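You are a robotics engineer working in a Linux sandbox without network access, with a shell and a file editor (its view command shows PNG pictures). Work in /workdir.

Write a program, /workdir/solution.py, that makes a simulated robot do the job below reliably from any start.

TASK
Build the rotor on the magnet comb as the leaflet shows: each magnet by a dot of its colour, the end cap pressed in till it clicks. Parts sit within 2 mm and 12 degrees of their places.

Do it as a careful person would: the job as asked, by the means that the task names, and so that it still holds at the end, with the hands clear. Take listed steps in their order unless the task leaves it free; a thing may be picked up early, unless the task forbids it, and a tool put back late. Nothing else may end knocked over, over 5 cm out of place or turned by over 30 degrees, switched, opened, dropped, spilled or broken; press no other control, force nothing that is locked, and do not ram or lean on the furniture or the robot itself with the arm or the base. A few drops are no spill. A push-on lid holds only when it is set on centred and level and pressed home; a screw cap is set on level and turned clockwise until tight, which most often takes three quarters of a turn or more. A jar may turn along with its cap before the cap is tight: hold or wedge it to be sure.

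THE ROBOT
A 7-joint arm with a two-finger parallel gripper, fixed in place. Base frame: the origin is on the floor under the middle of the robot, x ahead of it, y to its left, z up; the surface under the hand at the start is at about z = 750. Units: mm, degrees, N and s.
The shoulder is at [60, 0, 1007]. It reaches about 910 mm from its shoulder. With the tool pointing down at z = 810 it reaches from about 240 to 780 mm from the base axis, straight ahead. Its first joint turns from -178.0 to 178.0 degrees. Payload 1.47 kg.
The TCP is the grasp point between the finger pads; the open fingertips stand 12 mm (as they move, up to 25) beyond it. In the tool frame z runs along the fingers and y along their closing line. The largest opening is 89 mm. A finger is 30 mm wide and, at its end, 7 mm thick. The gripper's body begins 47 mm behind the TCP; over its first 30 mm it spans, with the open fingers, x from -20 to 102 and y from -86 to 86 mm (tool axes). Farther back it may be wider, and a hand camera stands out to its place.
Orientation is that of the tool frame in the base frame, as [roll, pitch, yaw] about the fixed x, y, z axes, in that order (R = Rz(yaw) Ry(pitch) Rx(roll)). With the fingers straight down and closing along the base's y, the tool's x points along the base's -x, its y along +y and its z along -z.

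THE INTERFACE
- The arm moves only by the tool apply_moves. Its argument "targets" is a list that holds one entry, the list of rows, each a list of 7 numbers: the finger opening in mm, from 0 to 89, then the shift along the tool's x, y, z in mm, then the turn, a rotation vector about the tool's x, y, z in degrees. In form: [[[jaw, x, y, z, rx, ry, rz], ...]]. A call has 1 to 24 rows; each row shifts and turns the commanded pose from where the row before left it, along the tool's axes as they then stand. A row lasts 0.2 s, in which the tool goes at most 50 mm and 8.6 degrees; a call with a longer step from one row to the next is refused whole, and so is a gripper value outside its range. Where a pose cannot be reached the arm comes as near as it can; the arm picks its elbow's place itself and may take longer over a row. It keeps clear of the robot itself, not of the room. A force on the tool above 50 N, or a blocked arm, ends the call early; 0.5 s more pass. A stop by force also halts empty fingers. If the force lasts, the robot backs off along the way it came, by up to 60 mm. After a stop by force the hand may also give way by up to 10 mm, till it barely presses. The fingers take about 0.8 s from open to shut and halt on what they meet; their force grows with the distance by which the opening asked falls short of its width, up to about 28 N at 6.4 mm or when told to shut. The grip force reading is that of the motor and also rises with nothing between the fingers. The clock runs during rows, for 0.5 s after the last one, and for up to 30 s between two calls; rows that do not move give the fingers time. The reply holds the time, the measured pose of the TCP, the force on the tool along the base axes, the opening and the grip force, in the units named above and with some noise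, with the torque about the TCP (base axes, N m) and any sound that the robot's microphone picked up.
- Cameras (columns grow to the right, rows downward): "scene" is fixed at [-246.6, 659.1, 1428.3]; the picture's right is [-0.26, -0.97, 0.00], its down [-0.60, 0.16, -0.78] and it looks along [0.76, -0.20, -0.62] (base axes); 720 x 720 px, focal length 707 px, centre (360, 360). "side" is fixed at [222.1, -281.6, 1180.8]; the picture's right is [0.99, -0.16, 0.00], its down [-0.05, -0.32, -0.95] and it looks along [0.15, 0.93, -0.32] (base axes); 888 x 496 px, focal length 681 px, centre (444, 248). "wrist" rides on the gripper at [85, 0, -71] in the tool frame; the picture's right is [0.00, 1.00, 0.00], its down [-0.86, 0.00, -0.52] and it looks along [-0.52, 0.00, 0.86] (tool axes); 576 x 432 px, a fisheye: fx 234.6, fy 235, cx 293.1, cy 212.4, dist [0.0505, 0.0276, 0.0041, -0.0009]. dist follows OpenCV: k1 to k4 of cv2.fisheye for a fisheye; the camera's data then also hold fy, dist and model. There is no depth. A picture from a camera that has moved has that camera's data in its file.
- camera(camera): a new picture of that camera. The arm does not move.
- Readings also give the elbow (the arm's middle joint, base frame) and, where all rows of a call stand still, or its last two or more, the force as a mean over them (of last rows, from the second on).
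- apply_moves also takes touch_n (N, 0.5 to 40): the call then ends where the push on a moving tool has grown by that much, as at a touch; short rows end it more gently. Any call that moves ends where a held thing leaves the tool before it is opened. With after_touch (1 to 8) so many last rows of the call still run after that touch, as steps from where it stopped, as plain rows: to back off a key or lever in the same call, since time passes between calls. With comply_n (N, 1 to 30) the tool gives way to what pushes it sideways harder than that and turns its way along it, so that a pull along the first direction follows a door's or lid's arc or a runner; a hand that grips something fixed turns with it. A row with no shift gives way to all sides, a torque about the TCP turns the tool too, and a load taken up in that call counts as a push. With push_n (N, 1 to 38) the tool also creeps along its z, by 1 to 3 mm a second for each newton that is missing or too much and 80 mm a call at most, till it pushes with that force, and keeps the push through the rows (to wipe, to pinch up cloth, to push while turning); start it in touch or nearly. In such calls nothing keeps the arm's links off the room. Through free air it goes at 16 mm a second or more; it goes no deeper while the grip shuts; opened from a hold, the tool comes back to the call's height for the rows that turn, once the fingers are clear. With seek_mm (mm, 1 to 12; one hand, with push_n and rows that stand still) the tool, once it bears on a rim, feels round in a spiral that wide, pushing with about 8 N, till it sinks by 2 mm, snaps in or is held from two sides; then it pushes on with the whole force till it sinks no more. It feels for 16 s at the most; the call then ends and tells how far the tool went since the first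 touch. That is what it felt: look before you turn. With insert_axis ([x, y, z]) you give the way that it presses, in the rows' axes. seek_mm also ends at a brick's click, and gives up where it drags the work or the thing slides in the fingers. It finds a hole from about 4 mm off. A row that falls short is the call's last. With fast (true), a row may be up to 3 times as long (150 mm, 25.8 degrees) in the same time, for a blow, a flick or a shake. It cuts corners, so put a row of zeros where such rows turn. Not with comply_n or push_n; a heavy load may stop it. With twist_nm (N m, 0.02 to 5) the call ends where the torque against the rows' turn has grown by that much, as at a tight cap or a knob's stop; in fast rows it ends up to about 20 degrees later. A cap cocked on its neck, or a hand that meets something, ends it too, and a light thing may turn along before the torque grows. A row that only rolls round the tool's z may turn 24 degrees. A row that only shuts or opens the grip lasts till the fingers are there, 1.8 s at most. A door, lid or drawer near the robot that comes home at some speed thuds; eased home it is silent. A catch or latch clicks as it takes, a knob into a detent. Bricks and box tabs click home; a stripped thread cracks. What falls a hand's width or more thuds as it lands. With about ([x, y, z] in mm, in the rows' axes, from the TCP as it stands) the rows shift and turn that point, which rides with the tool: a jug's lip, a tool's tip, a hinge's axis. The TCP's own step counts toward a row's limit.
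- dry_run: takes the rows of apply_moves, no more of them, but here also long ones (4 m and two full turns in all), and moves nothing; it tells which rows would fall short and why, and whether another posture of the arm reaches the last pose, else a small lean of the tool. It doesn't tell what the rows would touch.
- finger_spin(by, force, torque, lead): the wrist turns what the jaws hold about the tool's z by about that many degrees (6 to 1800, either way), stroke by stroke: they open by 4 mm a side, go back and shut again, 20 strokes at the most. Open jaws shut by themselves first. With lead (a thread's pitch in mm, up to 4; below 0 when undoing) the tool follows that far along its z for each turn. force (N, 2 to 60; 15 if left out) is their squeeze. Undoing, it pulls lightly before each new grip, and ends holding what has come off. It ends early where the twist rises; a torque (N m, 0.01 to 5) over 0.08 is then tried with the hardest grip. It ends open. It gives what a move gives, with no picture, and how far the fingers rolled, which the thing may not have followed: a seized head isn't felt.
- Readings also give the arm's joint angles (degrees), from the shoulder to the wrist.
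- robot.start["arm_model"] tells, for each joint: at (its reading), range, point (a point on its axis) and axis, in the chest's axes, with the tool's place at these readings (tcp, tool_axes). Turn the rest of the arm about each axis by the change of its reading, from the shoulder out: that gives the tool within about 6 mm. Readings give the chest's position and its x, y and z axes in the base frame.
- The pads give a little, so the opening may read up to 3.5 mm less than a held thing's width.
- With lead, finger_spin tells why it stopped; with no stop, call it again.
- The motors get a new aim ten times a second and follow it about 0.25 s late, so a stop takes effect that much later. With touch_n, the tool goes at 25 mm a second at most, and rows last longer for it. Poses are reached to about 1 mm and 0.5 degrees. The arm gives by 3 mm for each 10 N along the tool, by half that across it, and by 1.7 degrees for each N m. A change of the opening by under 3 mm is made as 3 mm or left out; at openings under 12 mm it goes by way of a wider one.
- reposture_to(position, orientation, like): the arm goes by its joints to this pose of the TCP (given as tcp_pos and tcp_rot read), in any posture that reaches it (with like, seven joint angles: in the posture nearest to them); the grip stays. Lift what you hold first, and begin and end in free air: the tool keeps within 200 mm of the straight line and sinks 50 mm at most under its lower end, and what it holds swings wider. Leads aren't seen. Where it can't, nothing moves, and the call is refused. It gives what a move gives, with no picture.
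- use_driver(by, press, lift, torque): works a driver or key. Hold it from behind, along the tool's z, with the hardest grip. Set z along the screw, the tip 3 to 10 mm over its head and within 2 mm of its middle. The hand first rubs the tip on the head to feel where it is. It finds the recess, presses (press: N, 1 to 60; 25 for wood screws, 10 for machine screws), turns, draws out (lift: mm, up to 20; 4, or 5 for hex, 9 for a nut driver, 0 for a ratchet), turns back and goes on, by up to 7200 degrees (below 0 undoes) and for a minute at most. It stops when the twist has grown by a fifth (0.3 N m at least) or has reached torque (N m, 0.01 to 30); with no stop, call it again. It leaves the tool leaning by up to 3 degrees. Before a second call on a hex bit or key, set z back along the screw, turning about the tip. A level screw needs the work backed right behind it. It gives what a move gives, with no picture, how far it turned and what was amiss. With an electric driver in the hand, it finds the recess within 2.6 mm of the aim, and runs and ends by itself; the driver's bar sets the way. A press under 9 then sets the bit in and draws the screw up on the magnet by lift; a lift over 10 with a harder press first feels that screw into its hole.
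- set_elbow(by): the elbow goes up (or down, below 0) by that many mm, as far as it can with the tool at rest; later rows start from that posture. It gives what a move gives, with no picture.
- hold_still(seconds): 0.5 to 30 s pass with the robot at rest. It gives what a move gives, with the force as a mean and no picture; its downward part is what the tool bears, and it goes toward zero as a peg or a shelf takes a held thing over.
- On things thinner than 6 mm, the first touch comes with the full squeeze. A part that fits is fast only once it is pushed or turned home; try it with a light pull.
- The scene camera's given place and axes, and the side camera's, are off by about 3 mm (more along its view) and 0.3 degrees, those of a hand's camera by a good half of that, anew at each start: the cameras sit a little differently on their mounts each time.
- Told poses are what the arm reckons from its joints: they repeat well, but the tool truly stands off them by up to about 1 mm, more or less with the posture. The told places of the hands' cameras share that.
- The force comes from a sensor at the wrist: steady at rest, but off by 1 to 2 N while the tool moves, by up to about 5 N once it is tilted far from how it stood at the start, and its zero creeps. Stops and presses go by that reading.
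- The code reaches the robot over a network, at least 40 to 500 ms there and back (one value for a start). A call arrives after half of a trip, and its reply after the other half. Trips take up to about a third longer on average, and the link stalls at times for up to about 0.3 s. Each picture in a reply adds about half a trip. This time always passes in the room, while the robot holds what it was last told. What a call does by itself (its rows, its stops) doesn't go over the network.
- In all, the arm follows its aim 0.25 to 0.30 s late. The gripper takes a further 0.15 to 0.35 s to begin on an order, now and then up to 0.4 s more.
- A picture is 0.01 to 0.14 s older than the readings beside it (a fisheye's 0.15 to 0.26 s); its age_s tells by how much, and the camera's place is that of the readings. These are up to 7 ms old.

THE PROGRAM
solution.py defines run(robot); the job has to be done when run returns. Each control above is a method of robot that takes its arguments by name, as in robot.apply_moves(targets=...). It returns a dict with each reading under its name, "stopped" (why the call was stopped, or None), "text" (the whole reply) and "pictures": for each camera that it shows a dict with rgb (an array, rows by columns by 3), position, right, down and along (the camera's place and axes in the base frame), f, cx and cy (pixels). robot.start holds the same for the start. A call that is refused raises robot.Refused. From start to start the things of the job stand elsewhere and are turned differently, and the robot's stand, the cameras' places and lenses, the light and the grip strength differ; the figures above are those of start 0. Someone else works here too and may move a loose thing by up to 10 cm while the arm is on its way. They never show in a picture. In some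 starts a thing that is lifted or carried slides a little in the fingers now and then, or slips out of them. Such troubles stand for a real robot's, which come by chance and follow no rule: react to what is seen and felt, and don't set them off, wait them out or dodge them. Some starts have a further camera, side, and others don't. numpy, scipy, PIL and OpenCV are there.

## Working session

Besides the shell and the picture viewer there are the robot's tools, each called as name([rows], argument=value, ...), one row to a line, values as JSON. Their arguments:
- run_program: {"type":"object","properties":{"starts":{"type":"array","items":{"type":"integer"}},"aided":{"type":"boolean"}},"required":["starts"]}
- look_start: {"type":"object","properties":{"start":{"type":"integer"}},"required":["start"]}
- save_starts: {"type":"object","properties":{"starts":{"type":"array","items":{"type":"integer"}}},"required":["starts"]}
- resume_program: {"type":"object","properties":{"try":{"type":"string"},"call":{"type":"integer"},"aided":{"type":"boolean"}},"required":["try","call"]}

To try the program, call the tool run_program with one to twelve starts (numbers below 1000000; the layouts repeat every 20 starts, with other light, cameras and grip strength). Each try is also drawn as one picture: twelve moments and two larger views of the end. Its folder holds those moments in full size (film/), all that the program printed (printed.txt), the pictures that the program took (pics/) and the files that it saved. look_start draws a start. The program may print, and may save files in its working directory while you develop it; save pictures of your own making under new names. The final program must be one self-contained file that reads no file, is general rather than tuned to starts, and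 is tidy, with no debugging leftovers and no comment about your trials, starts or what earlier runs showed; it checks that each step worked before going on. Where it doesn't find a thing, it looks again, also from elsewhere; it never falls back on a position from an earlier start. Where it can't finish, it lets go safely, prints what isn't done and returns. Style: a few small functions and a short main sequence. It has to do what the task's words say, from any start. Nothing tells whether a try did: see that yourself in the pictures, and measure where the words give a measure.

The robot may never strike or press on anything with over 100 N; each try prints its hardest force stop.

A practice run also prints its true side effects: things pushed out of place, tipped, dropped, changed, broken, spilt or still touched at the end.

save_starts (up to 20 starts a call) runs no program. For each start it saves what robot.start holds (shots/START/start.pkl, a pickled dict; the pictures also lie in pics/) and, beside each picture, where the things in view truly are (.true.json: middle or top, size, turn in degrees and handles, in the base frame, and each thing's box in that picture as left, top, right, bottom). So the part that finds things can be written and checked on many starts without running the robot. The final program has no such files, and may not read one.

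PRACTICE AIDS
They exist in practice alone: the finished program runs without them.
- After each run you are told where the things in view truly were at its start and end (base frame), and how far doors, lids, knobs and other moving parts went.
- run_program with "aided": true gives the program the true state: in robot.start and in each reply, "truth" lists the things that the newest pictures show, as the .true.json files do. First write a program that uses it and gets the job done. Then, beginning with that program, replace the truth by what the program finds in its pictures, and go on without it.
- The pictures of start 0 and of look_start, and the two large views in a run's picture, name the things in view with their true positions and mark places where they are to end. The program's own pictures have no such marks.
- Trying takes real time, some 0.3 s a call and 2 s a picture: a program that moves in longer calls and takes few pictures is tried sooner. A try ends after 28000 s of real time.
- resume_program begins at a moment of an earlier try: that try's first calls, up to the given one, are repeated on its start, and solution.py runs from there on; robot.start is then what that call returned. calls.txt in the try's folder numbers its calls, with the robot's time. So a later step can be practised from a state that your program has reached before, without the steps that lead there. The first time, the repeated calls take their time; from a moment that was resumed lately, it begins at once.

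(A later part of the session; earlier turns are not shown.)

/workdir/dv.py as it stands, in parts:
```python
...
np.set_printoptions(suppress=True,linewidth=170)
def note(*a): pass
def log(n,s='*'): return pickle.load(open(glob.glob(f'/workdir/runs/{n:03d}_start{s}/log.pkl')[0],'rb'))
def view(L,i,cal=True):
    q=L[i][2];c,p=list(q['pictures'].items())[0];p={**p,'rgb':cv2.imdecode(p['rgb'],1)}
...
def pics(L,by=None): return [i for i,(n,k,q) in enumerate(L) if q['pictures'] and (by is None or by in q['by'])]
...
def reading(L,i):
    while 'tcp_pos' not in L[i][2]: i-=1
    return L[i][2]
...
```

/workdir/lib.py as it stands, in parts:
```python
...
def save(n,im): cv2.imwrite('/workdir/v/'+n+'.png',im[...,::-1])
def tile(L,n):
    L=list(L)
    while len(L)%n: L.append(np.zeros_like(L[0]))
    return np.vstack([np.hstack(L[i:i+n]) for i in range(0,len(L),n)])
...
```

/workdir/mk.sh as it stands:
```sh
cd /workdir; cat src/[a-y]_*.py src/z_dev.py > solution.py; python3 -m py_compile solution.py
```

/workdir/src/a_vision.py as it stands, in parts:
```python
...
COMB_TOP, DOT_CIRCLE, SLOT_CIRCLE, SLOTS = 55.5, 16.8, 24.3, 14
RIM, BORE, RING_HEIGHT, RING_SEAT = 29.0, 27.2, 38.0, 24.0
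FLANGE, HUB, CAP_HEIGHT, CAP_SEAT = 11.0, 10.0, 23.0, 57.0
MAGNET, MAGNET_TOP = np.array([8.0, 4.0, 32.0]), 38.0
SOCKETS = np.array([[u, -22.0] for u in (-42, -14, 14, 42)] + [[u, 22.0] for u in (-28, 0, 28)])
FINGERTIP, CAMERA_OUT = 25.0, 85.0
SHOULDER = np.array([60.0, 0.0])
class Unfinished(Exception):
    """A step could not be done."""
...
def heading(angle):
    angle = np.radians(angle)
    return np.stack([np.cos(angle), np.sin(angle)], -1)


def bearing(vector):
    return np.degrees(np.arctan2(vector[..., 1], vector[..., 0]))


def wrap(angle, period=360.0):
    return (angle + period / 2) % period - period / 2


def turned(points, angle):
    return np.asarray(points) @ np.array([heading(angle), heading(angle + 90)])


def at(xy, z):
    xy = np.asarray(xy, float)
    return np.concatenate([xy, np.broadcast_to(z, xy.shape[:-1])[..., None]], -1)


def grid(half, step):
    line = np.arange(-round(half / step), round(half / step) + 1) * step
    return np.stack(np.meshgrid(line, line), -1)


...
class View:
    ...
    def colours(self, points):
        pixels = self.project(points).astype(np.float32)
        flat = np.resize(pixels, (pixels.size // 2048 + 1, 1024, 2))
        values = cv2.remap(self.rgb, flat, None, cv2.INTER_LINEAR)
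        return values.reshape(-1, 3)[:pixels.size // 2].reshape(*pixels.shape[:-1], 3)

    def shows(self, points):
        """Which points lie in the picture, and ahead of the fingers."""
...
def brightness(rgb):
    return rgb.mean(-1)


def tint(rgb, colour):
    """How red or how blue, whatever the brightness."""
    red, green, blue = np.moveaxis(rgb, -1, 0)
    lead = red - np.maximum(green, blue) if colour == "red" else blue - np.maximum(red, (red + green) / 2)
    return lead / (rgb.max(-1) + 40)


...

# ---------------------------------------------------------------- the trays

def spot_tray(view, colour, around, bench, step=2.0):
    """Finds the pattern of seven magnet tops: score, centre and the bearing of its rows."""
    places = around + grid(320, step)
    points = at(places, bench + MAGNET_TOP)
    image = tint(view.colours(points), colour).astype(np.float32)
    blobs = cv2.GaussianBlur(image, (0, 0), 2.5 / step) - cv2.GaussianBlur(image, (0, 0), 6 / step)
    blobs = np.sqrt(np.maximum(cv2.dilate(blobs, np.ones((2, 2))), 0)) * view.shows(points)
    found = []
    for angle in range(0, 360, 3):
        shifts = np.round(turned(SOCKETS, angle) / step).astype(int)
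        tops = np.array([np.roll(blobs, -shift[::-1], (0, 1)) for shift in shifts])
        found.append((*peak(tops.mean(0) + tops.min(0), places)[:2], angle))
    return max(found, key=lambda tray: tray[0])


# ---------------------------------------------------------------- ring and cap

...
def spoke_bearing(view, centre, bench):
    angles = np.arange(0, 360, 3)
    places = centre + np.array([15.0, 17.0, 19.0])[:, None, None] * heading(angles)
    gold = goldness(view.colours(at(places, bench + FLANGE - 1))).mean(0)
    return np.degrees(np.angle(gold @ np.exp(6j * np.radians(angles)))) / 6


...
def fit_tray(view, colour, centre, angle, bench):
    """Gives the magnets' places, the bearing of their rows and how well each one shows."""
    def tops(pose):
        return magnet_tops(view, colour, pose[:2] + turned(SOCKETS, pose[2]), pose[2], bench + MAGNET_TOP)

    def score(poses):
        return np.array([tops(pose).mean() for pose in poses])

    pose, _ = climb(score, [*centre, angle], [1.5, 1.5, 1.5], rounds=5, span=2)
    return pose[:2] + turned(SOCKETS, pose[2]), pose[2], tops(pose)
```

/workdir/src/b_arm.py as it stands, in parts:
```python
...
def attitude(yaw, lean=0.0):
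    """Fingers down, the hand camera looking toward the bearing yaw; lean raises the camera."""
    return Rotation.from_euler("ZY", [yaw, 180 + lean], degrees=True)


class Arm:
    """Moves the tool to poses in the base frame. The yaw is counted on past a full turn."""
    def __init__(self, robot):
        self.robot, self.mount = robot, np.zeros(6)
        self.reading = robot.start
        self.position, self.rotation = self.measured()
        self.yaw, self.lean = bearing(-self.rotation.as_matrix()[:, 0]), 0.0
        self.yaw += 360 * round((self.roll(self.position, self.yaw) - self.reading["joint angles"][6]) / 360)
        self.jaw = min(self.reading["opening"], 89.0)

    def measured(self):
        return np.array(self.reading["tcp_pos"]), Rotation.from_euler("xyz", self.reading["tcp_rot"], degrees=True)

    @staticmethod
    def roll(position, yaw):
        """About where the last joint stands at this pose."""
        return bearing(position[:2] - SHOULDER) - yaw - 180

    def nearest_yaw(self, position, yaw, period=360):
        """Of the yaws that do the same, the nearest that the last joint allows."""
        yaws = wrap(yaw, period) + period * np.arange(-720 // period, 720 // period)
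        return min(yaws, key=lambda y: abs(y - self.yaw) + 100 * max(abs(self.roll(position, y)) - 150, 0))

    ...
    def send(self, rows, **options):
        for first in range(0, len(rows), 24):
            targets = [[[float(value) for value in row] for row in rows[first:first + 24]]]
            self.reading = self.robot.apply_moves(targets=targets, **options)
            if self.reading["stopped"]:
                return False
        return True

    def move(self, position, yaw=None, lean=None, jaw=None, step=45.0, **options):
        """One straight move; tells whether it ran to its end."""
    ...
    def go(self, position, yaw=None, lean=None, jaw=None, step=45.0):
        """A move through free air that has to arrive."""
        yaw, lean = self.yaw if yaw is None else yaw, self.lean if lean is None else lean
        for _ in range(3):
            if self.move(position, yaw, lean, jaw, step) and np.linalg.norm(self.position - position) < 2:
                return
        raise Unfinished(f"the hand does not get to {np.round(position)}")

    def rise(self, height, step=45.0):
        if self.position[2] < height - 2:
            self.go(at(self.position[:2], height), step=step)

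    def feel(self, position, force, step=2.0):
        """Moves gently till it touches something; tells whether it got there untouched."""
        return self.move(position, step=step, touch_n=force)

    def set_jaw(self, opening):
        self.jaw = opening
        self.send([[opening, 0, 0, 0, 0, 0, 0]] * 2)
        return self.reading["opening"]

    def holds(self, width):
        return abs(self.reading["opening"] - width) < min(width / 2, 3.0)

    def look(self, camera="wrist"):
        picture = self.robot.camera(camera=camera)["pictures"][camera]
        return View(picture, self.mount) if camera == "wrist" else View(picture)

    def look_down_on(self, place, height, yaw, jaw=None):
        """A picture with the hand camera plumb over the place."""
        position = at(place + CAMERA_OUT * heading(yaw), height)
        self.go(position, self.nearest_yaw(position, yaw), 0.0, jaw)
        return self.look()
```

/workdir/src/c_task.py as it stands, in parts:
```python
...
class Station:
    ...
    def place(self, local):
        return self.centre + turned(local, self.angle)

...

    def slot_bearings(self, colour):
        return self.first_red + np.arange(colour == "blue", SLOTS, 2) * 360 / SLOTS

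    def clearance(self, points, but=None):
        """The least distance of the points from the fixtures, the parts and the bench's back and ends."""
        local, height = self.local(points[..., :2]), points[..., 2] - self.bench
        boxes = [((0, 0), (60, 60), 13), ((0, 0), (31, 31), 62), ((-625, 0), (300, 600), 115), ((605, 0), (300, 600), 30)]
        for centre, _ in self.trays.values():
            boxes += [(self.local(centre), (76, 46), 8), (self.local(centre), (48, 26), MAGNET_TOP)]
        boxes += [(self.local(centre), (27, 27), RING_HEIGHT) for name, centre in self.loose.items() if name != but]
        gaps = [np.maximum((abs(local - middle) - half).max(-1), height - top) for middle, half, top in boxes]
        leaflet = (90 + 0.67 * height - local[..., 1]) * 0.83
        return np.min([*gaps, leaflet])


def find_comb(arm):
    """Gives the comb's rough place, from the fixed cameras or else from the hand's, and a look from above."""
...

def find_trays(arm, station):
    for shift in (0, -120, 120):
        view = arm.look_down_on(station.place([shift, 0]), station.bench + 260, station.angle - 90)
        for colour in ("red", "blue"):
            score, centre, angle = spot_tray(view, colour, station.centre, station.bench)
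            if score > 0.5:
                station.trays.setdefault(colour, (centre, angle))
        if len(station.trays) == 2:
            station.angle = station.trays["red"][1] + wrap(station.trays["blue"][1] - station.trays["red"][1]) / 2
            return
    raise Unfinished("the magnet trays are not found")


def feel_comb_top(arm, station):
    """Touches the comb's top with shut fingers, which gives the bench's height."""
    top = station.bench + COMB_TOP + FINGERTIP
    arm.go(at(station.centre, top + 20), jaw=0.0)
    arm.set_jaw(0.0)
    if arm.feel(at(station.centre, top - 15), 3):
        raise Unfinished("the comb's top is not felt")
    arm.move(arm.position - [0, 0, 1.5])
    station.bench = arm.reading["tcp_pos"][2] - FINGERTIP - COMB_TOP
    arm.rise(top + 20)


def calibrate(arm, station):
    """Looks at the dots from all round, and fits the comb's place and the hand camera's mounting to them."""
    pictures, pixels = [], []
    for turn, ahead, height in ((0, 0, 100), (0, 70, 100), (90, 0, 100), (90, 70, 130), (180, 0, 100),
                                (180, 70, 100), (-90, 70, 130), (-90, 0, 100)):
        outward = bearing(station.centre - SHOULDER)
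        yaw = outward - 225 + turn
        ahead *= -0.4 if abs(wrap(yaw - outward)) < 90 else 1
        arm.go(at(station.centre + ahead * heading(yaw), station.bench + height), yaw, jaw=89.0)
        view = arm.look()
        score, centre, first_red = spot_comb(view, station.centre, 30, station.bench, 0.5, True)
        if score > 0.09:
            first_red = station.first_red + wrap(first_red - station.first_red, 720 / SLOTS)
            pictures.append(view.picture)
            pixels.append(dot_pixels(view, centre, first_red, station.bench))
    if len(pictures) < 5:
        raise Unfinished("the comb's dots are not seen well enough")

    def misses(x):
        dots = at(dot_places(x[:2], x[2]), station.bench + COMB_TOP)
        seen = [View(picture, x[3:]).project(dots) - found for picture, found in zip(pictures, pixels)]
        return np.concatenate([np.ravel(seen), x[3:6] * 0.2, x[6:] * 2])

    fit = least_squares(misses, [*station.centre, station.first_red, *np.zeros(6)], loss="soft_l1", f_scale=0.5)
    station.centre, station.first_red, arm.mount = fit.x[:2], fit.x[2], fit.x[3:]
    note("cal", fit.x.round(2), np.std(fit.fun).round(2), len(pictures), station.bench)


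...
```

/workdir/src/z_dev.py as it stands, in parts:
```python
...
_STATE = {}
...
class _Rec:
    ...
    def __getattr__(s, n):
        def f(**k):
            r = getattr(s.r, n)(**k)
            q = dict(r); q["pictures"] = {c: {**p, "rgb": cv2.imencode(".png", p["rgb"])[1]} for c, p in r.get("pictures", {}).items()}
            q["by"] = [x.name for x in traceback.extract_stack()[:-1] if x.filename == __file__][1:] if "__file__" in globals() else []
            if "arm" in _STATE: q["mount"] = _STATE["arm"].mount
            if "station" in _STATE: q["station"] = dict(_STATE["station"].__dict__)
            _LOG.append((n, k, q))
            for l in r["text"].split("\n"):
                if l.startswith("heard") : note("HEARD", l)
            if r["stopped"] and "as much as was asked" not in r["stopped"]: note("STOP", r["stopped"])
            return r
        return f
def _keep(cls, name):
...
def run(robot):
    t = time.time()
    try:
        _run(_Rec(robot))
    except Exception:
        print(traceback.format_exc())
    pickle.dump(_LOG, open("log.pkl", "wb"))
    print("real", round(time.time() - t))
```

```bash
cd /workdir; mkdir -p old; cp -r src old/src1; python3 - <<'E'
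import re
s=open('src/b_arm.py').read()
s=s.replace('''        self.jaw = min(self.reading["opening"], 89.0)
''','''        self.jaw, self.clicked = min(self.reading["opening"], 89.0), False
''')
s=s.replace('''            if self.reading["stopped"]:
                return False
''','''            self.clicked |= any(sound in str(self.reading.get("heard")) for sound in ("snap", "click"))
            if self.reading["stopped"]:
                return False
''')
s=s.replace('''    @staticmethod
    def roll(''','''    def force(self):
        return np.array(self.reading.get("mean force", self.reading["wrist_force"]))

    @staticmethod
    def roll(''')
s=s.replace('''                return
        raise Unfinished(f"the hand does not get''','''                return
            if "force" in str(self.reading["stopped"]) or np.linalg.norm(self.force()) > 8:
                break
        raise Unfinished(f"the hand does not get''')
open('src/b_arm.py','w').write(s)

s=open('src/c_task.py').read()
i=s.index('# ---------------------------------------------------------------- ring and cap')
open('src/c_station.py','w').write(s[:i].rstrip('\n')+'\n')
E
rm src/c_task.py
python3 - <<'E'
s=open('/workdir/src/c_station.py').read()
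a=s.index('def find_trays');b=s.index('def feel_comb_top')
s=s[:a]+s[b:]
s+='''

def measure_tray(arm, station, colour, centre, angle):
    """A close look from over the front row; tells whether all seven magnets show."""
    view = arm.look_down_on(centre + turned([25, -25], angle), station.travel, angle - 180)
    _, centre, angle = spot_tray(view, colour, centre, 60, station.bench, 1.0)
    centre, angle, shown = fit_tray(view, colour, centre, angle, station.bench)
    note("tray", centre, angle, shown.round(2))
    if np.sum(shown > 0.12) >= 6:
        station.trays[colour] = centre, angle


def find_trays(arm, station):
    for viewpoint in ((0, -60), (-150, -100), (150, -100), (0, 0)):
        view = arm.look_down_on(station.place(viewpoint), station.bench + 260, station.angle - 90)
        for colour in ("red", "blue"):
            score, centre, angle = spot_tray(view, colour, station.centre, 320, station.bench, 2.0)
            if score > 0.4 and colour not in station.trays:
                measure_tray(arm, station, colour, centre, angle)
        if len(station.trays) == 2:
            station.angle = bearing(sum(heading(angle) for _, angle in station.trays.values()))
            return
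    raise Unfinished("the magnet trays are not found")
'''
s=s.replace('''    def slot_bearings(''','''    def sockets(self, colour):
        centre, angle = self.trays[colour]
        return centre + turned(SOCKETS, angle)

    def slot_bearings(''')
s=s.replace('''note("cal", fit.x.round(2), np.std(fit.fun).round(2), len(pictures), station.bench)''','''note("cal", np.std(fit.fun).round(2), len(pictures))''')
s=s.replace('''        """The least distance of the points from''','''        """The least distance of the points from''')
open('/workdir/src/c_station.py','w').write(s)

s=open('/workdir/src/a_vision.py').read()
s=s.replace('''def spot_tray(view, colour, around, bench, step=2.0):''','''def spot_tray(view, colour, around, half, bench, step):''')
s=s.replace('''    places = around + grid(320, step)
    points = at(places, bench + MAGNET_TOP)''','''    places = around + grid(half + 50, step)
    points = at(places, bench + MAGNET_TOP)''')
s=s.replace('''    """Gives the magnets' places, the bearing of their rows and how well each one shows."""''','''    """Gives the pattern's centre, the bearing of its rows and how well each magnet shows."""''')
s=s.replace('''    return pose[:2] + turned(SOCKETS, pose[2]), pose[2], tops(pose)''','''    return pose[:2], pose[2], tops(pose)''')
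s=s.replace('''# ---------------------------------------------------------------- the trays
''','''def slots_filled(view, centre, bearings, colour, bench):
    tops = centre + SLOT_CIRCLE * heading(bearings[:, None] + np.linspace(-5, 5, 5))
    return tint(view.colours(at(tops, bench + COMB_TOP)).mean(1), colour) > 0.2


def round_the_comb(view, centre, radius, height):
    """The colours along a circle round the comb's axis."""
    return view.colours(at(centre + radius * heading(np.arange(0, 360, 5)), height))


def ring_is_seated(view, centre, bench):
    """Seen from above, the ring's dark rim stands against the bright plate all round."""
    rim, plate = (brightness(round_the_comb(view, centre, radius, bench + RING_SEAT + RING_HEIGHT)) for radius in (27.5, 31.5))
    return np.mean(rim < 0.6 * plate) > 0.9


def cap_is_on(view, centre, bench):
    rgb = round_the_comb(view, centre, RIM - 3, bench + CAP_SEAT + FLANGE)
    return np.mean(rgb[:, :2].min(-1) - rgb[:, 2] > 0.2 * rgb[:, 0] + 5) > 0.8


# ---------------------------------------------------------------- the trays
''')
open('/workdir/src/a_vision.py','w').write(s)
E
cat > src/d_parts.py <<'E'


# ---------------------------------------------------------------- handling

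def hand_points(jaw):
    """Corners of the fingers, the gripper's body and the camera, in the tool frame."""
    half = [(15, jaw / 2 + 8, 22), (-15, jaw / 2 + 8, 22), (15, jaw / 2 + 25, -12), (-15, jaw / 2 + 25, -12),
            (20, 86, -40), (-20, 86, -40), (102, 18, -47), (60, 10, -47)]
    return np.array(half + [(x, -y, z) for x, y, z in half])


def within_reach(position, yaw, lean):
    flange = position + attitude(yaw, lean).apply([0, 0, -247])
    return np.hypot(np.linalg.norm(flange[:2] - SHOULDER) - 76, flange[2] - 1007) < 640


def choose_grasp(arm, station, name, position, jaw, yaws):
    """The yaw and lean at which the hand keeps clearest of everything else."""
    def merit(grasp):
        yaw, lean = grasp
        room = station.clearance(position + attitude(yaw, lean).apply(hand_points(jaw)), but=name)
        return min(room, 25) - abs(lean) - abs(arm.roll(position, yaw)) / 60 - 1000 * (not within_reach(position, yaw, lean))

    yaws = [yaw for yaw in yaws if abs(arm.roll(position, yaw)) < 160]
    return max(((yaw, lean) for yaw in yaws for lean in (0, 5, 10, 15, 20)), key=merit)


def look_at_comb(arm, station, jaw=None):
    arm.rise(station.travel)
    return arm.look_down_on(station.centre, station.travel, arm.yaw, jaw)


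def lower_in(arm, base, depth, width, force):
    """Lowers what is held past the comb's top, a little aside where it catches; tells whether it went in.

    base is where the TCP would be if the thing's foot stood on the bench."""
    for shift in [np.zeros(2), *[size * heading(angle) for size in (0.9, 1.8) for angle in range(0, 360, 60)]]:
        aim = base + [*shift, 0]
        arm.move(at(aim[:2], arm.position[2]))
        arm.feel(aim + [0, 0, depth], force, step=2.5)
        height = arm.position[2] - base[2]
        note("lowered", shift, height)
        if not arm.holds(width):
            return False
        if height < COMB_TOP - 7:
            return True
        arm.move(arm.position + [0, 0, 3])
    return False


def set_down(arm, station):
    raise Unfinished("set down")


# ---------------------------------------------------------------- ring and cap

def find_part(arm, station, name):
    """Looks for the ring or the cap till a look from above confirms it; gives its centre and that look."""
    spot, fit = {"ring": (spot_ring, fit_ring), "cap": (spot_cap, fit_cap)}[name]
    places = station.centre + grid(440, 2.0)
    local = station.local(places)
    allowed = (abs(local[..., 0]) < 370) & (local[..., 1] > -260) & (local[..., 1] < 160)
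    allowed &= np.linalg.norm(local, axis=-1) > 50
    for viewpoint in ((0, 15), (-170, 40), (170, 40), (0, -80)):
        arm.rise(station.travel)
        view = arm.look_down_on(station.place(viewpoint), station.bench + 260, station.angle - 90, jaw=89.0)
        score, centre = spot(view, places, allowed, station.bench, 2.0)
        if score < 0.25:
            continue
        view = arm.look_down_on(centre, station.travel + 25, bearing(centre - SHOULDER) - 180)
        centre, contrast = fit(view, centre, station.bench)
        note(name, score, contrast, station.local(centre).round())
        if contrast > 0.35:
            station.loose[name] = centre
            return centre, view
    raise Unfinished(f"the {name} is not found")


def take_part(arm, station, name):
    """Picks up the ring by its wall or the cap by its hub; gives the part's foot from the TCP and its bearing."""
    fit, width, jaw, height = {"ring": (fit_ring, 2 * RIM, 76.0, 40.0), "cap": (fit_cap, 2 * HUB, 36.0, 38.0)}[name]
    for _ in range(6):
        centre, view = find_part(arm, station, name)
        spokes = spoke_bearing(view, centre, station.bench)
        yaw, lean = choose_grasp(arm, station, name, at(centre, station.bench + height), jaw, np.arange(-450, 120, 10))
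        # The pads take the part at the same place however the tool leans.
        grip = at(centre, station.bench + height - 16) - attitude(yaw, lean).apply([0, 0, 16]) + [0, 0, lean / 5]
        arm.go(at(grip[:2], station.travel), yaw, lean, jaw)
        arm.go(grip + [0, 0, 45])
        if not arm.feel(grip, 6, step=5):
            continue
        again, contrast = fit(arm.look(), centre, station.bench)
        if contrast < 0.2 or np.linalg.norm(again - centre) > 4:
            note("MOVED", again - centre, contrast)
            continue
        arm.set_jaw(0.0)
        if arm.holds(width):
            foot = arm.rotation.inv().apply(at(centre, station.bench) - arm.position)
            arm.rise(station.travel, step=25)
            del station.loose[name]
            return foot, spokes - arm.yaw
        arm.set_jaw(jaw)
    raise Unfinished(f"the {name} cannot be taken")


def carry_to_comb(arm, station, foot, yaw):
    """Brings a part over the comb; gives where the TCP would be if the part stood on the bench there."""
    base = at(station.centre, station.bench) - attitude(yaw, arm.lean).apply(foot)
    arm.go(at(base[:2], station.travel), yaw)
    return base


def mount_ring(arm, station):
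    for _ in range(5):
        foot, _ = take_part(arm, station, "ring")
        base = carry_to_comb(arm, station, foot, arm.nearest_yaw(station.centre, station.angle - 90))
        if arm.holds(2 * RIM) and lower_in(arm, base, RING_SEAT - 1, 2 * RIM, 6):
            arm.set_jaw(72.0)
        elif arm.holds(2 * RIM):
            set_down(arm, station)
        else:
            slipped(arm, station)
        if ring_is_seated(look_at_comb(arm, station, 89.0), station.centre, station.bench):
            return
    raise Unfinished("the ring does not go over the comb")


def press_home(arm):
    """Presses down ever harder, giving way sideways, till the click is heard; then eases off."""
    def push_to(force):
        felt = arm.force()
        shift = arm.rotation.inv().apply([0.15 * felt[0], 0.15 * felt[1], -0.38 * (force - felt[2])])
        arm.send([[arm.jaw, *shift / 2, 0, 0, 0]] * 2 + [[arm.jaw, 0, 0, 0, 0, 0, 0]] * 3)
        note("press", arm.reading["tcp_pos"][2], arm.force().round())

    for _ in range(14):
        if arm.clicked or arm.force()[2] > 42:
            break
        push_to(min(arm.force()[2] + 9, 45))
    for _ in range(3):
        if arm.force()[2] > 3:
            push_to(0)
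    arm.position = arm.measured()[0]


def mount_cap(arm, station):
    arm.clicked = False
    for _ in range(5):
        foot, spokes = take_part(arm, station, "cap")
        yaws = wrap(station.angle - spokes, 60) + np.arange(-480, 180, 60)
        base = carry_to_comb(arm, station, foot, min(yaws, key=lambda y: abs(arm.roll(station.centre, y))))
        if arm.holds(2 * HUB):
            arm.feel(base + [0, 0, CAP_SEAT - 2], 4, step=2)
            note("cap sunk to", arm.position[2] - base[2])
            press_home(arm)
            arm.set_jaw(40.0)
        else:
            slipped(arm, station)
        if cap_is_on(look_at_comb(arm, station, 89.0), station.centre, station.bench):
            note("cap on", arm.clicked)
            return
    raise Unfinished("the cap does not go on")
E
cat > src/e_magnets.py <<'E'


# ---------------------------------------------------------------- magnets

GRIP_DEPTH = 12.0


def take_magnet(arm, station, top, angle):
    """Picks up a standing magnet by its faces; gives its foot from the TCP, or None if it is not held."""
    grip = top + [0, 0, FINGERTIP - GRIP_DEPTH]
    arm.go(at(top[:2], station.travel), arm.nearest_yaw(top, angle, 180), 0.0, 18.0)
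    arm.go(grip + [0, 0, 16])
    if arm.feel(grip, 5, step=4):
        arm.set_jaw(0.0)
    foot = arm.rotation.inv().apply(top - [0, 0, MAGNET[2]] - arm.measured()[0]) * [1, 0, 1]
    arm.rise(station.travel, step=20)
    return foot if arm.holds(MAGNET[1]) else None


def insert_magnet(arm, station, foot, slot):
    yaw = arm.nearest_yaw(station.centre, slot + 90, 180)
    base = at(station.centre + SLOT_CIRCLE * heading(slot), station.bench) - attitude(yaw).apply(foot)
    inside_ring = base[:2] - heading(slot)
    arm.go(at(inside_ring, station.travel), yaw)
    if arm.holds(MAGNET[1]):
        arm.feel(at(inside_ring, base[2] + COMB_TOP + 3), 4, step=3)
    if arm.holds(MAGNET[1]) and lower_in(arm, base, COMB_TOP - 12, MAGNET[1], 4):
        arm.set_jaw(14.0)
    elif arm.holds(MAGNET[1]):
        set_down(arm, station)
    else:
        slipped(arm, station)


def mount_magnets(arm, station, colour):
    slots = station.slot_bearings(colour)
    for n, socket in enumerate(station.sockets(colour)):
        foot = take_magnet(arm, station, at(socket, station.bench + MAGNET_TOP), station.trays[colour][1])
        if foot is None:
            slipped(arm, station)
        else:
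            insert_magnet(arm, station, foot, slots[n])
        arm.rise(station.travel)
    note(colour, slots_filled(look_at_comb(arm, station), station.centre, slots, colour, station.bench) * 1)
E
cat > src/f_run.py <<'E'


def run(robot):
    arm = Arm(robot)
    station = find_comb(arm)
    feel_comb_top(arm, station)
    calibrate(arm, station)
    find_trays(arm, station)
    mount_ring(arm, station)
    mount_magnets(arm, station, "red")
    mount_magnets(arm, station, "blue")
    mount_cap(arm, station)
E
python3 - <<'E'
s=open('/workdir/src/z_dev.py').read()
s=s.replace('''def note(*a):
    print(f"[{len(_LOG)}]", *[np.round(x, 2) if isinstance(x, (float, np.floating, np.ndarray)) else x for x in a])
''','''np.set_printoptions(suppress=True)
_NOTES = []
def note(*a):
    line = " ".join(str(x) for x in [f"[{len(_LOG)}]", *[np.round(x, 2) if isinstance(x, (float, np.floating, np.ndarray)) else x for x in a]])
    _NOTES.append(line)
    if a[0][0].isupper(): print(line)
def slipped(arm, station):
    arm.rise(station.travel)
    here = getattr(arm, "lost_at", arm.position)[:2].copy()
    for turn in (0, 90):
        arm.look_down_on(here, station.travel + 20, station.angle - 90 + turn, jaw=89.0)
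    arm.look("scene")
''')
s=s.replace('''            for l in r["text"].split("\\n"):
                if l.startswith("heard") : note("HEARD", l)
            if r["stopped"] and "as much as was asked" not in r["stopped"]: note("STOP", r["stopped"])
''','''            if "heard" in r: note("HEARD", r["heard"])
            if r["stopped"] and "as much as was asked" not in r["stopped"]:
                st = _STATE.get("station"); p = np.array(r["tcp_pos"]); _STATE["arm"].lost_at = p
                note("STOP", r["stopped"][:60], q["by"][2:5], len(k.get("targets", [[]])[0]), st and st.local(p[:2]).round(), p[2].round())
''')
s=s.replace('''    print("real"''','''    open("notes.txt", "w").write("\\n".join(_NOTES) + "\\n")
    print("real"''')
open('/workdir/src/z_dev.py','w').write(s)
E
sh mk.sh; cat > t3.py <<'E'
from dv import *
import time
for s in (0,1,4,5,6,13):
    L=log(7,s)
    for k in pics(L,'look_down_on'):
        by=L[k][2]['by'][-3];v=view(L,k);st=L[k][2].get('station')
        if by in('run','mount_ring','mount_cap'): print(s,by,ring_is_seated(v,st['centre'],st['bench']),cap_is_on(v,st['centre'],st['bench']))
        if by=='mount_magnets':
            col='red' if k<100 else 'blue';c,a=st['trays'][col];t=time.time()
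            sc,c,a=spot_tray(v,col,c,60,st['bench'],1.0);c2,a2,sh=fit_tray(v,col,c,a,st['bench']);print(s,col,round(sc,2),(c2-c).round(1),a,a2.round(1),sh.round(2),round(time.time()-t,1))
E
python3 t3.py
```

```text
0 mount_ring True False
0 red 0.92 [-0.4 -0.5] 315 315.1 [0.29 0.21 0.23 0.37 0.36 0.38 0.36] 0.3
0 blue 0.81 [ 0.4 -0.9] 315 315.0 [0.25 0.17 0.17 0.17 0.29 0.29 0.29] 0.3
0 run True False
1 mount_ring True False
1 red 0.92 [ 0.2 -0.6] 315 315.2 [0.33 0.24 0.22 0.35 0.35 0.36 0.34] 0.3
1 blue 0.84 [ 0.1 -0.1] 315 315.1 [0.3  0.19 0.18 0.28 0.28 0.29 0.27] 0.3
1 run True False
1 mount_cap False True
4 mount_ring True False
4 red 0.89 [-0.2  0.3] 315 314.8 [0.29 0.22 0.24 0.33 0.35 0.37 0.36] 0.3
4 blue 0.81 [0. 0.] 315 314.9 [0.25 0.17 0.16 0.25 0.28 0.27 0.24] 0.3
4 run True False
4 mount_cap False True
5 mount_ring True False
5 red 0.93 [-0.3  0.2] 315 314.8 [0.35 0.23 0.27 0.38 0.38 0.39 0.37] 0.3
5 blue 0.81 [-0.5 -0.2] 315 315.1 [0.26 0.16 0.16 0.25 0.27 0.27 0.26] 0.3
5 run True False
5 mount_cap False True
6 mount_ring True False
6 red 0.92 [0.3 0.4] 315 315.1 [0.34 0.21 0.23 0.38 0.36 0.39 0.37] 0.3
6 blue 0.8 [-0.5 -0.4] 315 315.2 [0.24 0.17 0.17 0.25 0.27 0.28 0.25] 0.3
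6 run True False
6 mount_cap False True
13 mount_ring True False
13 red 0.87 [ 0.2 -0.6] 270 269.7 [0.31 0.22 0.21 0.32 0.33 0.34 0.32] 0.3
13 blue 0.86 [ 0.3 -0.7] 270 269.8 [0.35 0.2  0.21 0.29 0.34 0.34 0.31] 0.3
13 run True False
13 mount_cap False True
```

run_program(starts=[7,8,9,10,11,12], aided=true)

```text
start 7: the program ran to its end; ended at 385 s after 242 calls; force stops 0; side effects: none; picture: runs/008_start7/film.png
truly, at the start (base frame, mm): steel rotor ring middle [370.0, 504.0, 769.0], turned 128.0 degrees; red magnet blank middle [231.0, 445.0, 772.0], turned -45.0 degrees; red magnet blank middle [250.0, 426.0, 772.0], turned -45.0 degrees; red magnet blank middle [270.0, 406.0, 772.0], turned -45.0 degrees; red magnet blank middle [290.0, 386.0, 772.0], turned -45.0 degrees; red magnet blank middle [272.0, 467.0, 772.0], turned -45.0 degrees; red magnet blank middle [291.0, 447.0, 772.0], turned -45.0 degrees; red magnet blank middle [311.0, 427.0, 772.0], turned -45.0 degrees; blue magnet blank middle [471.0, 205.0, 772.0], turned -45.0 degrees; blue magnet blank middle [491.0, 185.0, 772.0], turned -45.0 degrees; blue magnet blank middle [511.0, 165.0, 772.0], turned -45.0 degrees; blue magnet blank middle [530.0, 146.0, 772.0], turned -45.0 degrees; blue magnet blank middle [512.0, 226.0, 772.0], turned -45.0 degrees; blue magnet blank middle [532.0, 206.0, 772.0], turned -45.0 degrees; blue magnet blank middle [552.0, 187.0, 772.0], turned -45.0 degrees; spoked end cap middle [323.0, 277.0, 761.0], turned 77.0 degrees
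truly, at the end (base frame, mm): steel rotor ring middle [459.0, 375.0, 793.0], turned 84.0 degrees; red magnet blank middle [482.0, 382.0, 790.0], turned -69.0 degrees; red magnet blank middle [468.0, 397.0, 790.0], turned -18.0 degrees; red magnet blank middle [447.0, 395.0, 790.0], turned 30.0 degrees; red magnet blank middle [436.0, 378.0, 790.0], turned -96.0 degrees; red magnet blank middle [442.0, 358.0, 790.0], turned -42.0 degrees; red magnet blank middle [462.0, 351.0, 790.0], turned 7.0 degrees; red magnet blank middle [480.0, 362.0, 790.0], turned 58.0 degrees; blue magnet blank middle [477.0, 392.0, 790.0], turned -44.0 degrees; blue magnet blank middle [457.0, 398.0, 790.0], turned 6.0 degrees; blue magnet blank middle [439.0, 387.0, 790.0], turned -122.0 degrees; blue magnet blank middle [437.0, 367.0, 790.0], turned -65.0 degrees; blue magnet blank middle [452.0, 352.0, 790.0], turned -18.0 degrees; blue magnet blank middle [472.0, 354.0, 790.0], turned -149.0 degrees; blue magnet blank middle [484.0, 372.0, 790.0], turned -98.0 degrees; spoked end cap middle [459.0, 375.0, 818.0], turned 75.0 degrees
[234] HEARD snap
real 269

start 8: the program ran to its end; ended at 383 s after 224 calls; force stops 0; side effects: none; picture: runs/008_start8/film.png
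truly, at the start (base frame, mm): steel rotor ring middle [483.0, 198.0, 769.0], turned 21.0 degrees; red magnet blank middle [336.0, 410.0, 772.0], turned -45.0 degrees; red magnet blank middle [356.0, 390.0, 772.0], turned -45.0 degrees; red magnet blank middle [376.0, 371.0, 772.0], turned -45.0 degrees; red magnet blank middle [396.0, 351.0, 772.0], turned -45.0 degrees; red magnet blank middle [377.0, 431.0, 772.0], turned -45.0 degrees; red magnet blank middle [397.0, 412.0, 772.0], turned -45.0 degrees; red magnet blank middle [417.0, 392.0, 772.0], turned -45.0 degrees; blue magnet blank middle [577.0, 170.0, 772.0], turned -45.0 degrees; blue magnet blank middle [597.0, 150.0, 772.0], turned -45.0 degrees; blue magnet blank middle [617.0, 130.0, 772.0], turned -45.0 degrees; blue magnet blank middle [636.0, 111.0, 772.0], turned -45.0 degrees; blue magnet blank middle [618.0, 191.0, 772.0], turned -45.0 degrees; blue magnet blank middle [638.0, 171.0, 772.0], turned -45.0 degrees; blue magnet blank middle [658.0, 152.0, 772.0], turned -45.0 degrees; spoked end cap middle [751.0, 182.0, 761.0], turned 110.0 degrees
truly, at the end (base frame, mm): steel rotor ring middle [566.0, 340.0, 793.0], turned 46.0 degrees; red magnet blank middle [588.0, 347.0, 790.0], turned -70.0 degrees; red magnet blank middle [573.0, 362.0, 790.0], turned -19.0 degrees; red magnet blank middle [553.0, 360.0, 790.0], turned 32.0 degrees; red magnet blank middle [542.0, 343.0, 790.0], turned -96.0 degrees; red magnet blank middle [549.0, 322.0, 790.0], turned -46.0 degrees; red magnet blank middle [569.0, 316.0, 790.0], turned 5.0 degrees; red magnet blank middle [586.0, 327.0, 790.0], turned 61.0 degrees; blue magnet blank middle [583.0, 357.0, 790.0], turned -49.0 degrees; blue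 magnet blank middle [563.0, 364.0, 790.0], turned -174.0 degrees; blue magnet blank middle [593.0, 191.0, 758.0], turned 149.0 degrees; blue magnet blank middle [543.0, 332.0, 790.0], turned -71.0 degrees; blue magnet blank middle [558.0, 317.0, 790.0], turned -18.0 degrees; blue magnet blank middle [578.0, 319.0, 790.0], turned -147.0 degrees; blue magnet blank middle [590.0, 337.0, 790.0], turned -97.0 degrees; spoked end cap middle [753.0, 184.0, 761.0], turned 111.0 degrees
[155] STOP stopped in row 6: the held thing left the tool; the commande ['insert_magnet', 'go', 'move'] 15 [107. -71.] 868.0
[217] STOP stopped in row 4: the held thing left the tool; the commande ['take_part', 'rise', 'go'] 5 [242.  19.] 856.0
Traceback (most recent call last):
  File "solution.py", line 790, in run
    _run(_Rec(robot))
    ~~~~^^^^^^^^^^^^^
  File "solution.py", line 744, in run
    mount_cap(arm, station)
    ~~~~~~~~~^^^^^^^^^^^^^^
  File "solution.py", line 684, in mount_cap
    slipped(arm, station)
    ~~~~~~~^^^^^^^^^^^^^^
  File "solution.py", line 761, in slipped
    arm.look_down_on(here, station.travel + 20, station.angle - 90 + turn, jaw=89.0)
    ~~~~~~~~~~~~~~~~^^^^^^^^^^^^^^^^^^^^^^^^^^^^^^^^^^^^^^^^^^^^^^^^^^^^^^^^^^^^^^^^
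  File "solution.py", line 408, in look_down_on
    self.go(position, self.nearest_yaw(position, yaw), 0.0, jaw)
    ~~~~~~~^^^^^^^^^^^^^^^^^^^^^^^^^^^^^^^^^^^^^^^^^^^^^^^^^^^^^
  File "solution.py", line 383, in go
    raise Unfinished(f"the hand does not get to {np.round(position)}")
<run_path>.Unfinished: the hand does not get to [810. 123. 888.]

real 251

start 9: the program ran to its end; ended at 366 s after 227 calls; force stops 0; side effects: none; picture: runs/008_start9/film.png
truly, at the start (base frame, mm): steel rotor ring middle [403.0, 243.0, 769.0], turned -71.0 degrees; red magnet blank middle [266.0, 410.0, 772.0], turned -45.0 degrees; red magnet blank middle [286.0, 390.0, 772.0], turned -45.0 degrees; red magnet blank middle [305.0, 371.0, 772.0], turned -45.0 degrees; red magnet blank middle [325.0, 351.0, 772.0], turned -45.0 degrees; red magnet blank middle [307.0, 431.0, 772.0], turned -45.0 degrees; red magnet blank middle [327.0, 412.0, 772.0], turned -45.0 degrees; red magnet blank middle [346.0, 392.0, 772.0], turned -45.0 degrees; blue magnet blank middle [506.0, 170.0, 772.0], turned -45.0 degrees; blue magnet blank middle [526.0, 150.0, 772.0], turned -45.0 degrees; blue magnet blank middle [546.0, 130.0, 772.0], turned -45.0 degrees; blue magnet blank middle [566.0, 111.0, 772.0], turned -45.0 degrees; blue magnet blank middle [547.0, 191.0, 772.0], turned -45.0 degrees; blue magnet blank middle [567.0, 171.0, 772.0], turned -45.0 degrees; blue magnet blank middle [587.0, 152.0, 772.0], turned -45.0 degrees; spoked end cap middle [624.0, 244.0, 761.0], turned 117.0 degrees
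truly, at the end (base frame, mm): steel rotor ring middle [495.0, 340.0, 793.0], turned -66.0 degrees; red magnet blank middle [518.0, 347.0, 790.0], turned -72.0 degrees; red magnet blank middle [503.0, 362.0, 790.0], turned -20.0 degrees; red magnet blank middle [482.0, 360.0, 790.0], turned -149.0 degrees; red magnet blank middle [325.0, 350.0, 772.0], turned -45.0 degrees; red magnet blank middle [478.0, 322.0, 790.0], turned -45.0 degrees; red magnet blank middle [497.0, 315.0, 790.0], turned 5.0 degrees; red magnet blank middle [516.0, 327.0, 790.0], turned -122.0 degrees; blue magnet blank middle [512.0, 357.0, 790.0], turned -45.0 degrees; blue magnet blank middle [492.0, 363.0, 790.0], turned 8.0 degrees; blue magnet blank middle [474.0, 352.0, 790.0], turned -122.0 degrees; blue magnet blank middle [472.0, 332.0, 790.0], turned -71.0 degrees; blue magnet blank middle [487.0, 317.0, 790.0], turned -20.0 degrees; blue magnet blank middle [568.0, 172.0, 772.0], turned -45.0 degrees; blue magnet blank middle [519.0, 337.0, 790.0], turned -97.0 degrees; spoked end cap middle [495.0, 340.0, 818.0], turned 135.0 degrees
[85] STOP stopped in row 5: the held thing left the tool; the commande ['take_magnet', 'rise', 'go'] 5 [-127. -111.] 868.0
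[186] STOP stopped in row 5: the held thing left the tool; the commande ['take_magnet', 'rise', 'go'] 5 [171. -68.] 868.0
[220] HEARD snap
real 240

start 10: the program ran to its end; ended at 399 s after 231 calls; force stops 0; side effects: none; picture: runs/008_start10/film.png
truly, at the start (base frame, mm): steel rotor ring middle [379.0, 505.0, 769.0], turned -140.0 degrees; red magnet blank middle [266.0, 410.0, 772.0], turned -45.0 degrees; red magnet blank middle [286.0, 390.0, 772.0], turned -45.0 degrees; red magnet blank middle [305.0, 371.0, 772.0], turned -45.0 degrees; red magnet blank middle [325.0, 351.0, 772.0], turned -45.0 degrees; red magnet blank middle [307.0, 431.0, 772.0], turned -45.0 degrees; red magnet blank middle [327.0, 412.0, 772.0], turned -45.0 degrees; red magnet blank middle [346.0, 392.0, 772.0], turned -45.0 degrees; blue magnet blank middle [506.0, 170.0, 772.0], turned -45.0 degrees; blue magnet blank middle [526.0, 150.0, 772.0], turned -45.0 degrees; blue magnet blank middle [546.0, 130.0, 772.0], turned -45.0 degrees; blue magnet blank middle [566.0, 111.0, 772.0], turned -45.0 degrees; blue magnet blank middle [547.0, 191.0, 772.0], turned -45.0 degrees; blue magnet blank middle [567.0, 171.0, 772.0], turned -45.0 degrees; blue magnet blank middle [587.0, 152.0, 772.0], turned -45.0 degrees; spoked end cap middle [412.0, 260.0, 761.0], turned 99.0 degrees
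truly, at the end (base frame, mm): steel rotor ring middle [495.0, 340.0, 793.0], turned 67.0 degrees; red magnet blank middle [518.0, 348.0, 790.0], turned -69.0 degrees; red magnet blank middle [503.0, 362.0, 790.0], turned -19.0 degrees; red magnet blank middle [482.0, 360.0, 790.0], turned 31.0 degrees; red magnet blank middle [471.0, 342.0, 790.0], turned -96.0 degrees; red magnet blank middle [477.0, 323.0, 790.0], turned -45.0 degrees; red magnet blank middle [498.0, 316.0, 790.0], turned 8.0 degrees; red magnet blank middle [515.0, 327.0, 790.0], turned 60.0 degrees; blue magnet blank middle [512.0, 357.0, 790.0], turned -44.0 degrees; blue magnet blank middle [492.0, 363.0, 790.0], turned 7.0 degrees; blue magnet blank middle [475.0, 353.0, 790.0], turned -122.0 degrees; blue magnet blank middle [472.0, 332.0, 790.0], turned -71.0 degrees; blue magnet blank middle [487.0, 317.0, 790.0], turned -18.0 degrees; blue magnet blank middle [507.0, 319.0, 790.0], turned -149.0 degrees; blue magnet blank middle [519.0, 337.0, 790.0], turned -97.0 degrees; spoked end cap middle [495.0, 340.0, 818.0], turned 74.0 degrees
[224] HEARD snap
real 270

start 11: the program ran to its end; ended at 412 s after 233 calls; force stops 0; side effects: none; picture: runs/008_start11/film.png
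truly, at the start (base frame, mm): steel rotor ring middle [558.0, 484.0, 769.0], turned -161.0 degrees; red magnet blank middle [372.0, 446.0, 772.0], turned -45.0 degrees; red magnet blank middle [392.0, 426.0, 772.0], turned -45.0 degrees; red magnet blank middle [411.0, 406.0, 772.0], turned -45.0 degrees; red magnet blank middle [431.0, 386.0, 772.0], turned -45.0 degrees; red magnet blank middle [413.0, 467.0, 772.0], turned -45.0 degrees; red magnet blank middle [433.0, 447.0, 772.0], turned -45.0 degrees; red magnet blank middle [452.0, 427.0, 772.0], turned -45.0 degrees; blue magnet blank middle [612.0, 205.0, 772.0], turned -45.0 degrees; blue magnet blank middle [632.0, 186.0, 772.0], turned -45.0 degrees; blue magnet blank middle [652.0, 166.0, 772.0], turned -45.0 degrees; blue magnet blank middle [672.0, 146.0, 772.0], turned -45.0 degrees; blue magnet blank middle [653.0, 227.0, 772.0], turned -45.0 degrees; blue magnet blank middle [673.0, 207.0, 772.0], turned -45.0 degrees; blue magnet blank middle [693.0, 187.0, 772.0], turned -45.0 degrees; spoked end cap middle [712.0, 303.0, 761.0], turned -180.0 degrees
truly, at the end (base frame, mm): steel rotor ring middle [601.0, 375.0, 793.0], turned 154.0 degrees; red magnet blank middle [624.0, 383.0, 790.0], turned -70.0 degrees; red magnet blank middle [609.0, 398.0, 790.0], turned -20.0 degrees; red magnet blank middle [588.0, 396.0, 790.0], turned 32.0 degrees; red magnet blank middle [577.0, 378.0, 790.0], turned -96.0 degrees; red magnet blank middle [584.0, 358.0, 790.0], turned -45.0 degrees; red magnet blank middle [603.0, 351.0, 790.0], turned 7.0 degrees; red magnet blank middle [622.0, 362.0, 790.0], turned 58.0 degrees; blue magnet blank middle [618.0, 392.0, 790.0], turned -44.0 degrees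; blue magnet blank middle [641.0, 213.0, 758.0], turned -166.0 degrees; blue magnet blank middle [581.0, 388.0, 790.0], turned -123.0 degrees; blue magnet blank middle [578.0, 367.0, 790.0], turned -71.0 degrees; blue magnet blank middle [593.0, 352.0, 790.0], turned -19.0 degrees; blue magnet blank middle [614.0, 355.0, 790.0], turned -148.0 degrees; blue magnet blank middle [625.0, 372.0, 790.0], turned -92.0 degrees; spoked end cap middle [601.0, 375.0, 818.0], turned -165.0 degrees
[143] STOP stopped in row 7: the held thing left the tool; the commande ['insert_magnet', 'go', 'move'] 19 [ 98. -70.] 868.0
[225] HEARD snap
real 266

start 12: the program ran to its end; ended at 426 s after 234 calls; force stops 0; side effects: none; picture: runs/008_start12/film.png
truly, at the start (base frame, mm): steel rotor ring middle [398.0, 333.0, 769.0], turned 16.0 degrees; red magnet blank middle [301.0, 516.0, 772.0], turned -45.0 degrees; red magnet blank middle [321.0, 497.0, 772.0], turned -45.0 degrees; red magnet blank middle [341.0, 477.0, 772.0], turned -45.0 degrees; red magnet blank middle [360.0, 457.0, 772.0], turned -45.0 degrees; red magnet blank middle [342.0, 538.0, 772.0], turned -45.0 degrees; red magnet blank middle [362.0, 518.0, 772.0], turned -45.0 degrees; red magnet blank middle [382.0, 498.0, 772.0], turned -45.0 degrees; blue magnet blank middle [542.0, 276.0, 772.0], turned -45.0 degrees; blue magnet blank middle [561.0, 256.0, 772.0], turned -45.0 degrees; blue magnet blank middle [581.0, 236.0, 772.0], turned -45.0 degrees; blue magnet blank middle [601.0, 217.0, 772.0], turned -45.0 degrees; blue magnet blank middle [583.0, 297.0, 772.0], turned -45.0 degrees; blue magnet blank middle [602.0, 277.0, 772.0], turned -45.0 degrees; blue magnet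 blank middle [622.0, 258.0, 772.0], turned -45.0 degrees; spoked end cap middle [645.0, 351.0, 761.0], turned 86.0 degrees
truly, at the end (base frame, mm): steel rotor ring middle [530.0, 445.0, 793.0], turned 20.0 degrees; red magnet blank middle [553.0, 453.0, 790.0], turned -72.0 degrees; red magnet blank middle [538.0, 468.0, 790.0], turned -19.0 degrees; red magnet blank middle [517.0, 466.0, 790.0], turned 32.0 degrees; red magnet blank middle [506.0, 448.0, 790.0], turned -93.0 degrees; red magnet blank middle [513.0, 429.0, 790.0], turned -45.0 degrees; red magnet blank middle [533.0, 422.0, 790.0], turned 7.0 degrees; red magnet blank middle [550.0, 433.0, 790.0], turned 57.0 degrees; blue magnet blank middle [547.0, 463.0, 790.0], turned -45.0 degrees; blue magnet blank middle [527.0, 470.0, 790.0], turned 7.0 degrees; blue magnet blank middle [509.0, 458.0, 790.0], turned -121.0 degrees; blue magnet blank middle [507.0, 438.0, 790.0], turned -73.0 degrees; blue magnet blank middle [522.0, 423.0, 790.0], turned -19.0 degrees; blue magnet blank middle [543.0, 425.0, 790.0], turned -148.0 degrees; blue magnet blank middle [554.0, 443.0, 790.0], turned -97.0 degrees; spoked end cap middle [530.0, 445.0, 818.0], turned 135.0 degrees
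[226] HEARD snap
real 284
```

```bash
cd /workdir; cat > t3.py <<'E'
from dv import *
T=[]
for s in (8,11):
    L=log(8,s)
    for k in pics(L,'slipped')[:2]:
        v=view(L,k);T.append(v.rgb.astype(np.uint8))
        print([ (t['centre'],t['yaw'],t['tilt']) for t in L[k][2]['truth'] if t['tilt']>5])
save('a',tile(T,2))
E
python3 t3.py; cat runs/008_start8/notes.txt | tail -22; grep -h -E "press|sunk" runs/008_start{7,10,12}/notes.txt
```

```text
[([593.0, 191.0, 758.0], 149.0, 90), ([619.0, 192.0, 772.0], -45.0, 9)]
[([593.0, 191.0, 758.0], 149.0, 90), ([619.0, 192.0, 772.0], -45.0, 9)]
[([641.0, 213.0, 758.0], -166.0, 90)]
[([641.0, 213.0, 758.0], -166.0, 90)]
[29] tray [381.25 396.14] 315.16 [0.32 0.36 0.39 0.37 0.3  0.33 0.35]
[31] tray [622.13 157.16] 315.0 [0.29 0.31 0.31 0.3  0.27 0.29 0.31]
[35] ring 0.92 0.73 [  41. -158.]
[44] lowered [0. 0.] 23.65
[57] lowered [0. 0.] 43.5
[68] lowered [0. 0.] 43.35
[79] lowered [0. 0.] 43.2
[90] lowered [0. 0.] 43.6
[101] lowered [0. 0.] 43.4
[112] lowered [0. 0.] 43.35
[123] lowered [0. 0.] 43.35
[127] red [1 1 1 1 1 1 1]
[136] lowered [0. 0.] 43.25
[147] lowered [0. 0.] 43.4
[155] STOP stopped in row 6: the held thing left the tool; the commande ['insert_magnet', 'go', 'move'] 15 [107. -71.] 868.0
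[170] lowered [0. 0.] 43.9
[181] lowered [0. 0.] 43.3
[192] lowered [0. 0.] 43.8
[203] lowered [0. 0.] 43.7
[207] blue [1 1 0 1 1 1 1]
[211] cap 0.96 0.94 [243.  20.]
[217] STOP stopped in row 4: the held thing left the tool; the commande ['take_part', 'rise', 'go'] 5 [242.  19.] 856.0
[229] cap sunk to 58.0
[230] press 845.4 [-1. -1.  5.]
[231] press 845.3 [-3. -2. 10.]
[232] press 845.1 [-4. -4. 16.]
[233] press 843.7 [-4. -3. 17.]
[234] press 842.7 [-6. -5. 22.]
[235] press 842.7 [2. 2. 7.]
[236] press 842.7 [2. 3. 3.]
[237] press 842.7 [3. 3. 1.]
[220] cap sunk to 59.5
[221] press 845.5 [-2. -1.  3.]
[222] press 844.8 [-1. -1.  6.]
[223] press 844.7 [-3. -2. 12.]
[224] press 842.7 [-4. -3. 15.]
[225] press 842.8 [2. 1. 4.]
[226] press 842.8 [2. 1. 3.]
[220] cap sunk to 58.0
[221] press 845.7 [-1. -1.  5.]
[222] press 845.6 [-4. -4. 10.]
[223] press 845.5 [-4. -4. 14.]
[224] press 844.7 [-4. -3. 16.]
[225] press 843.7 [-3. -3. 19.]
[226] press 842.9 [-5. -3. 22.]
[227] press 843.0 [ 3.  3. 11.]
[228] press 842.9 [3. 2. 6.]
[229] press 843.0 [2. 3. 3.]
```

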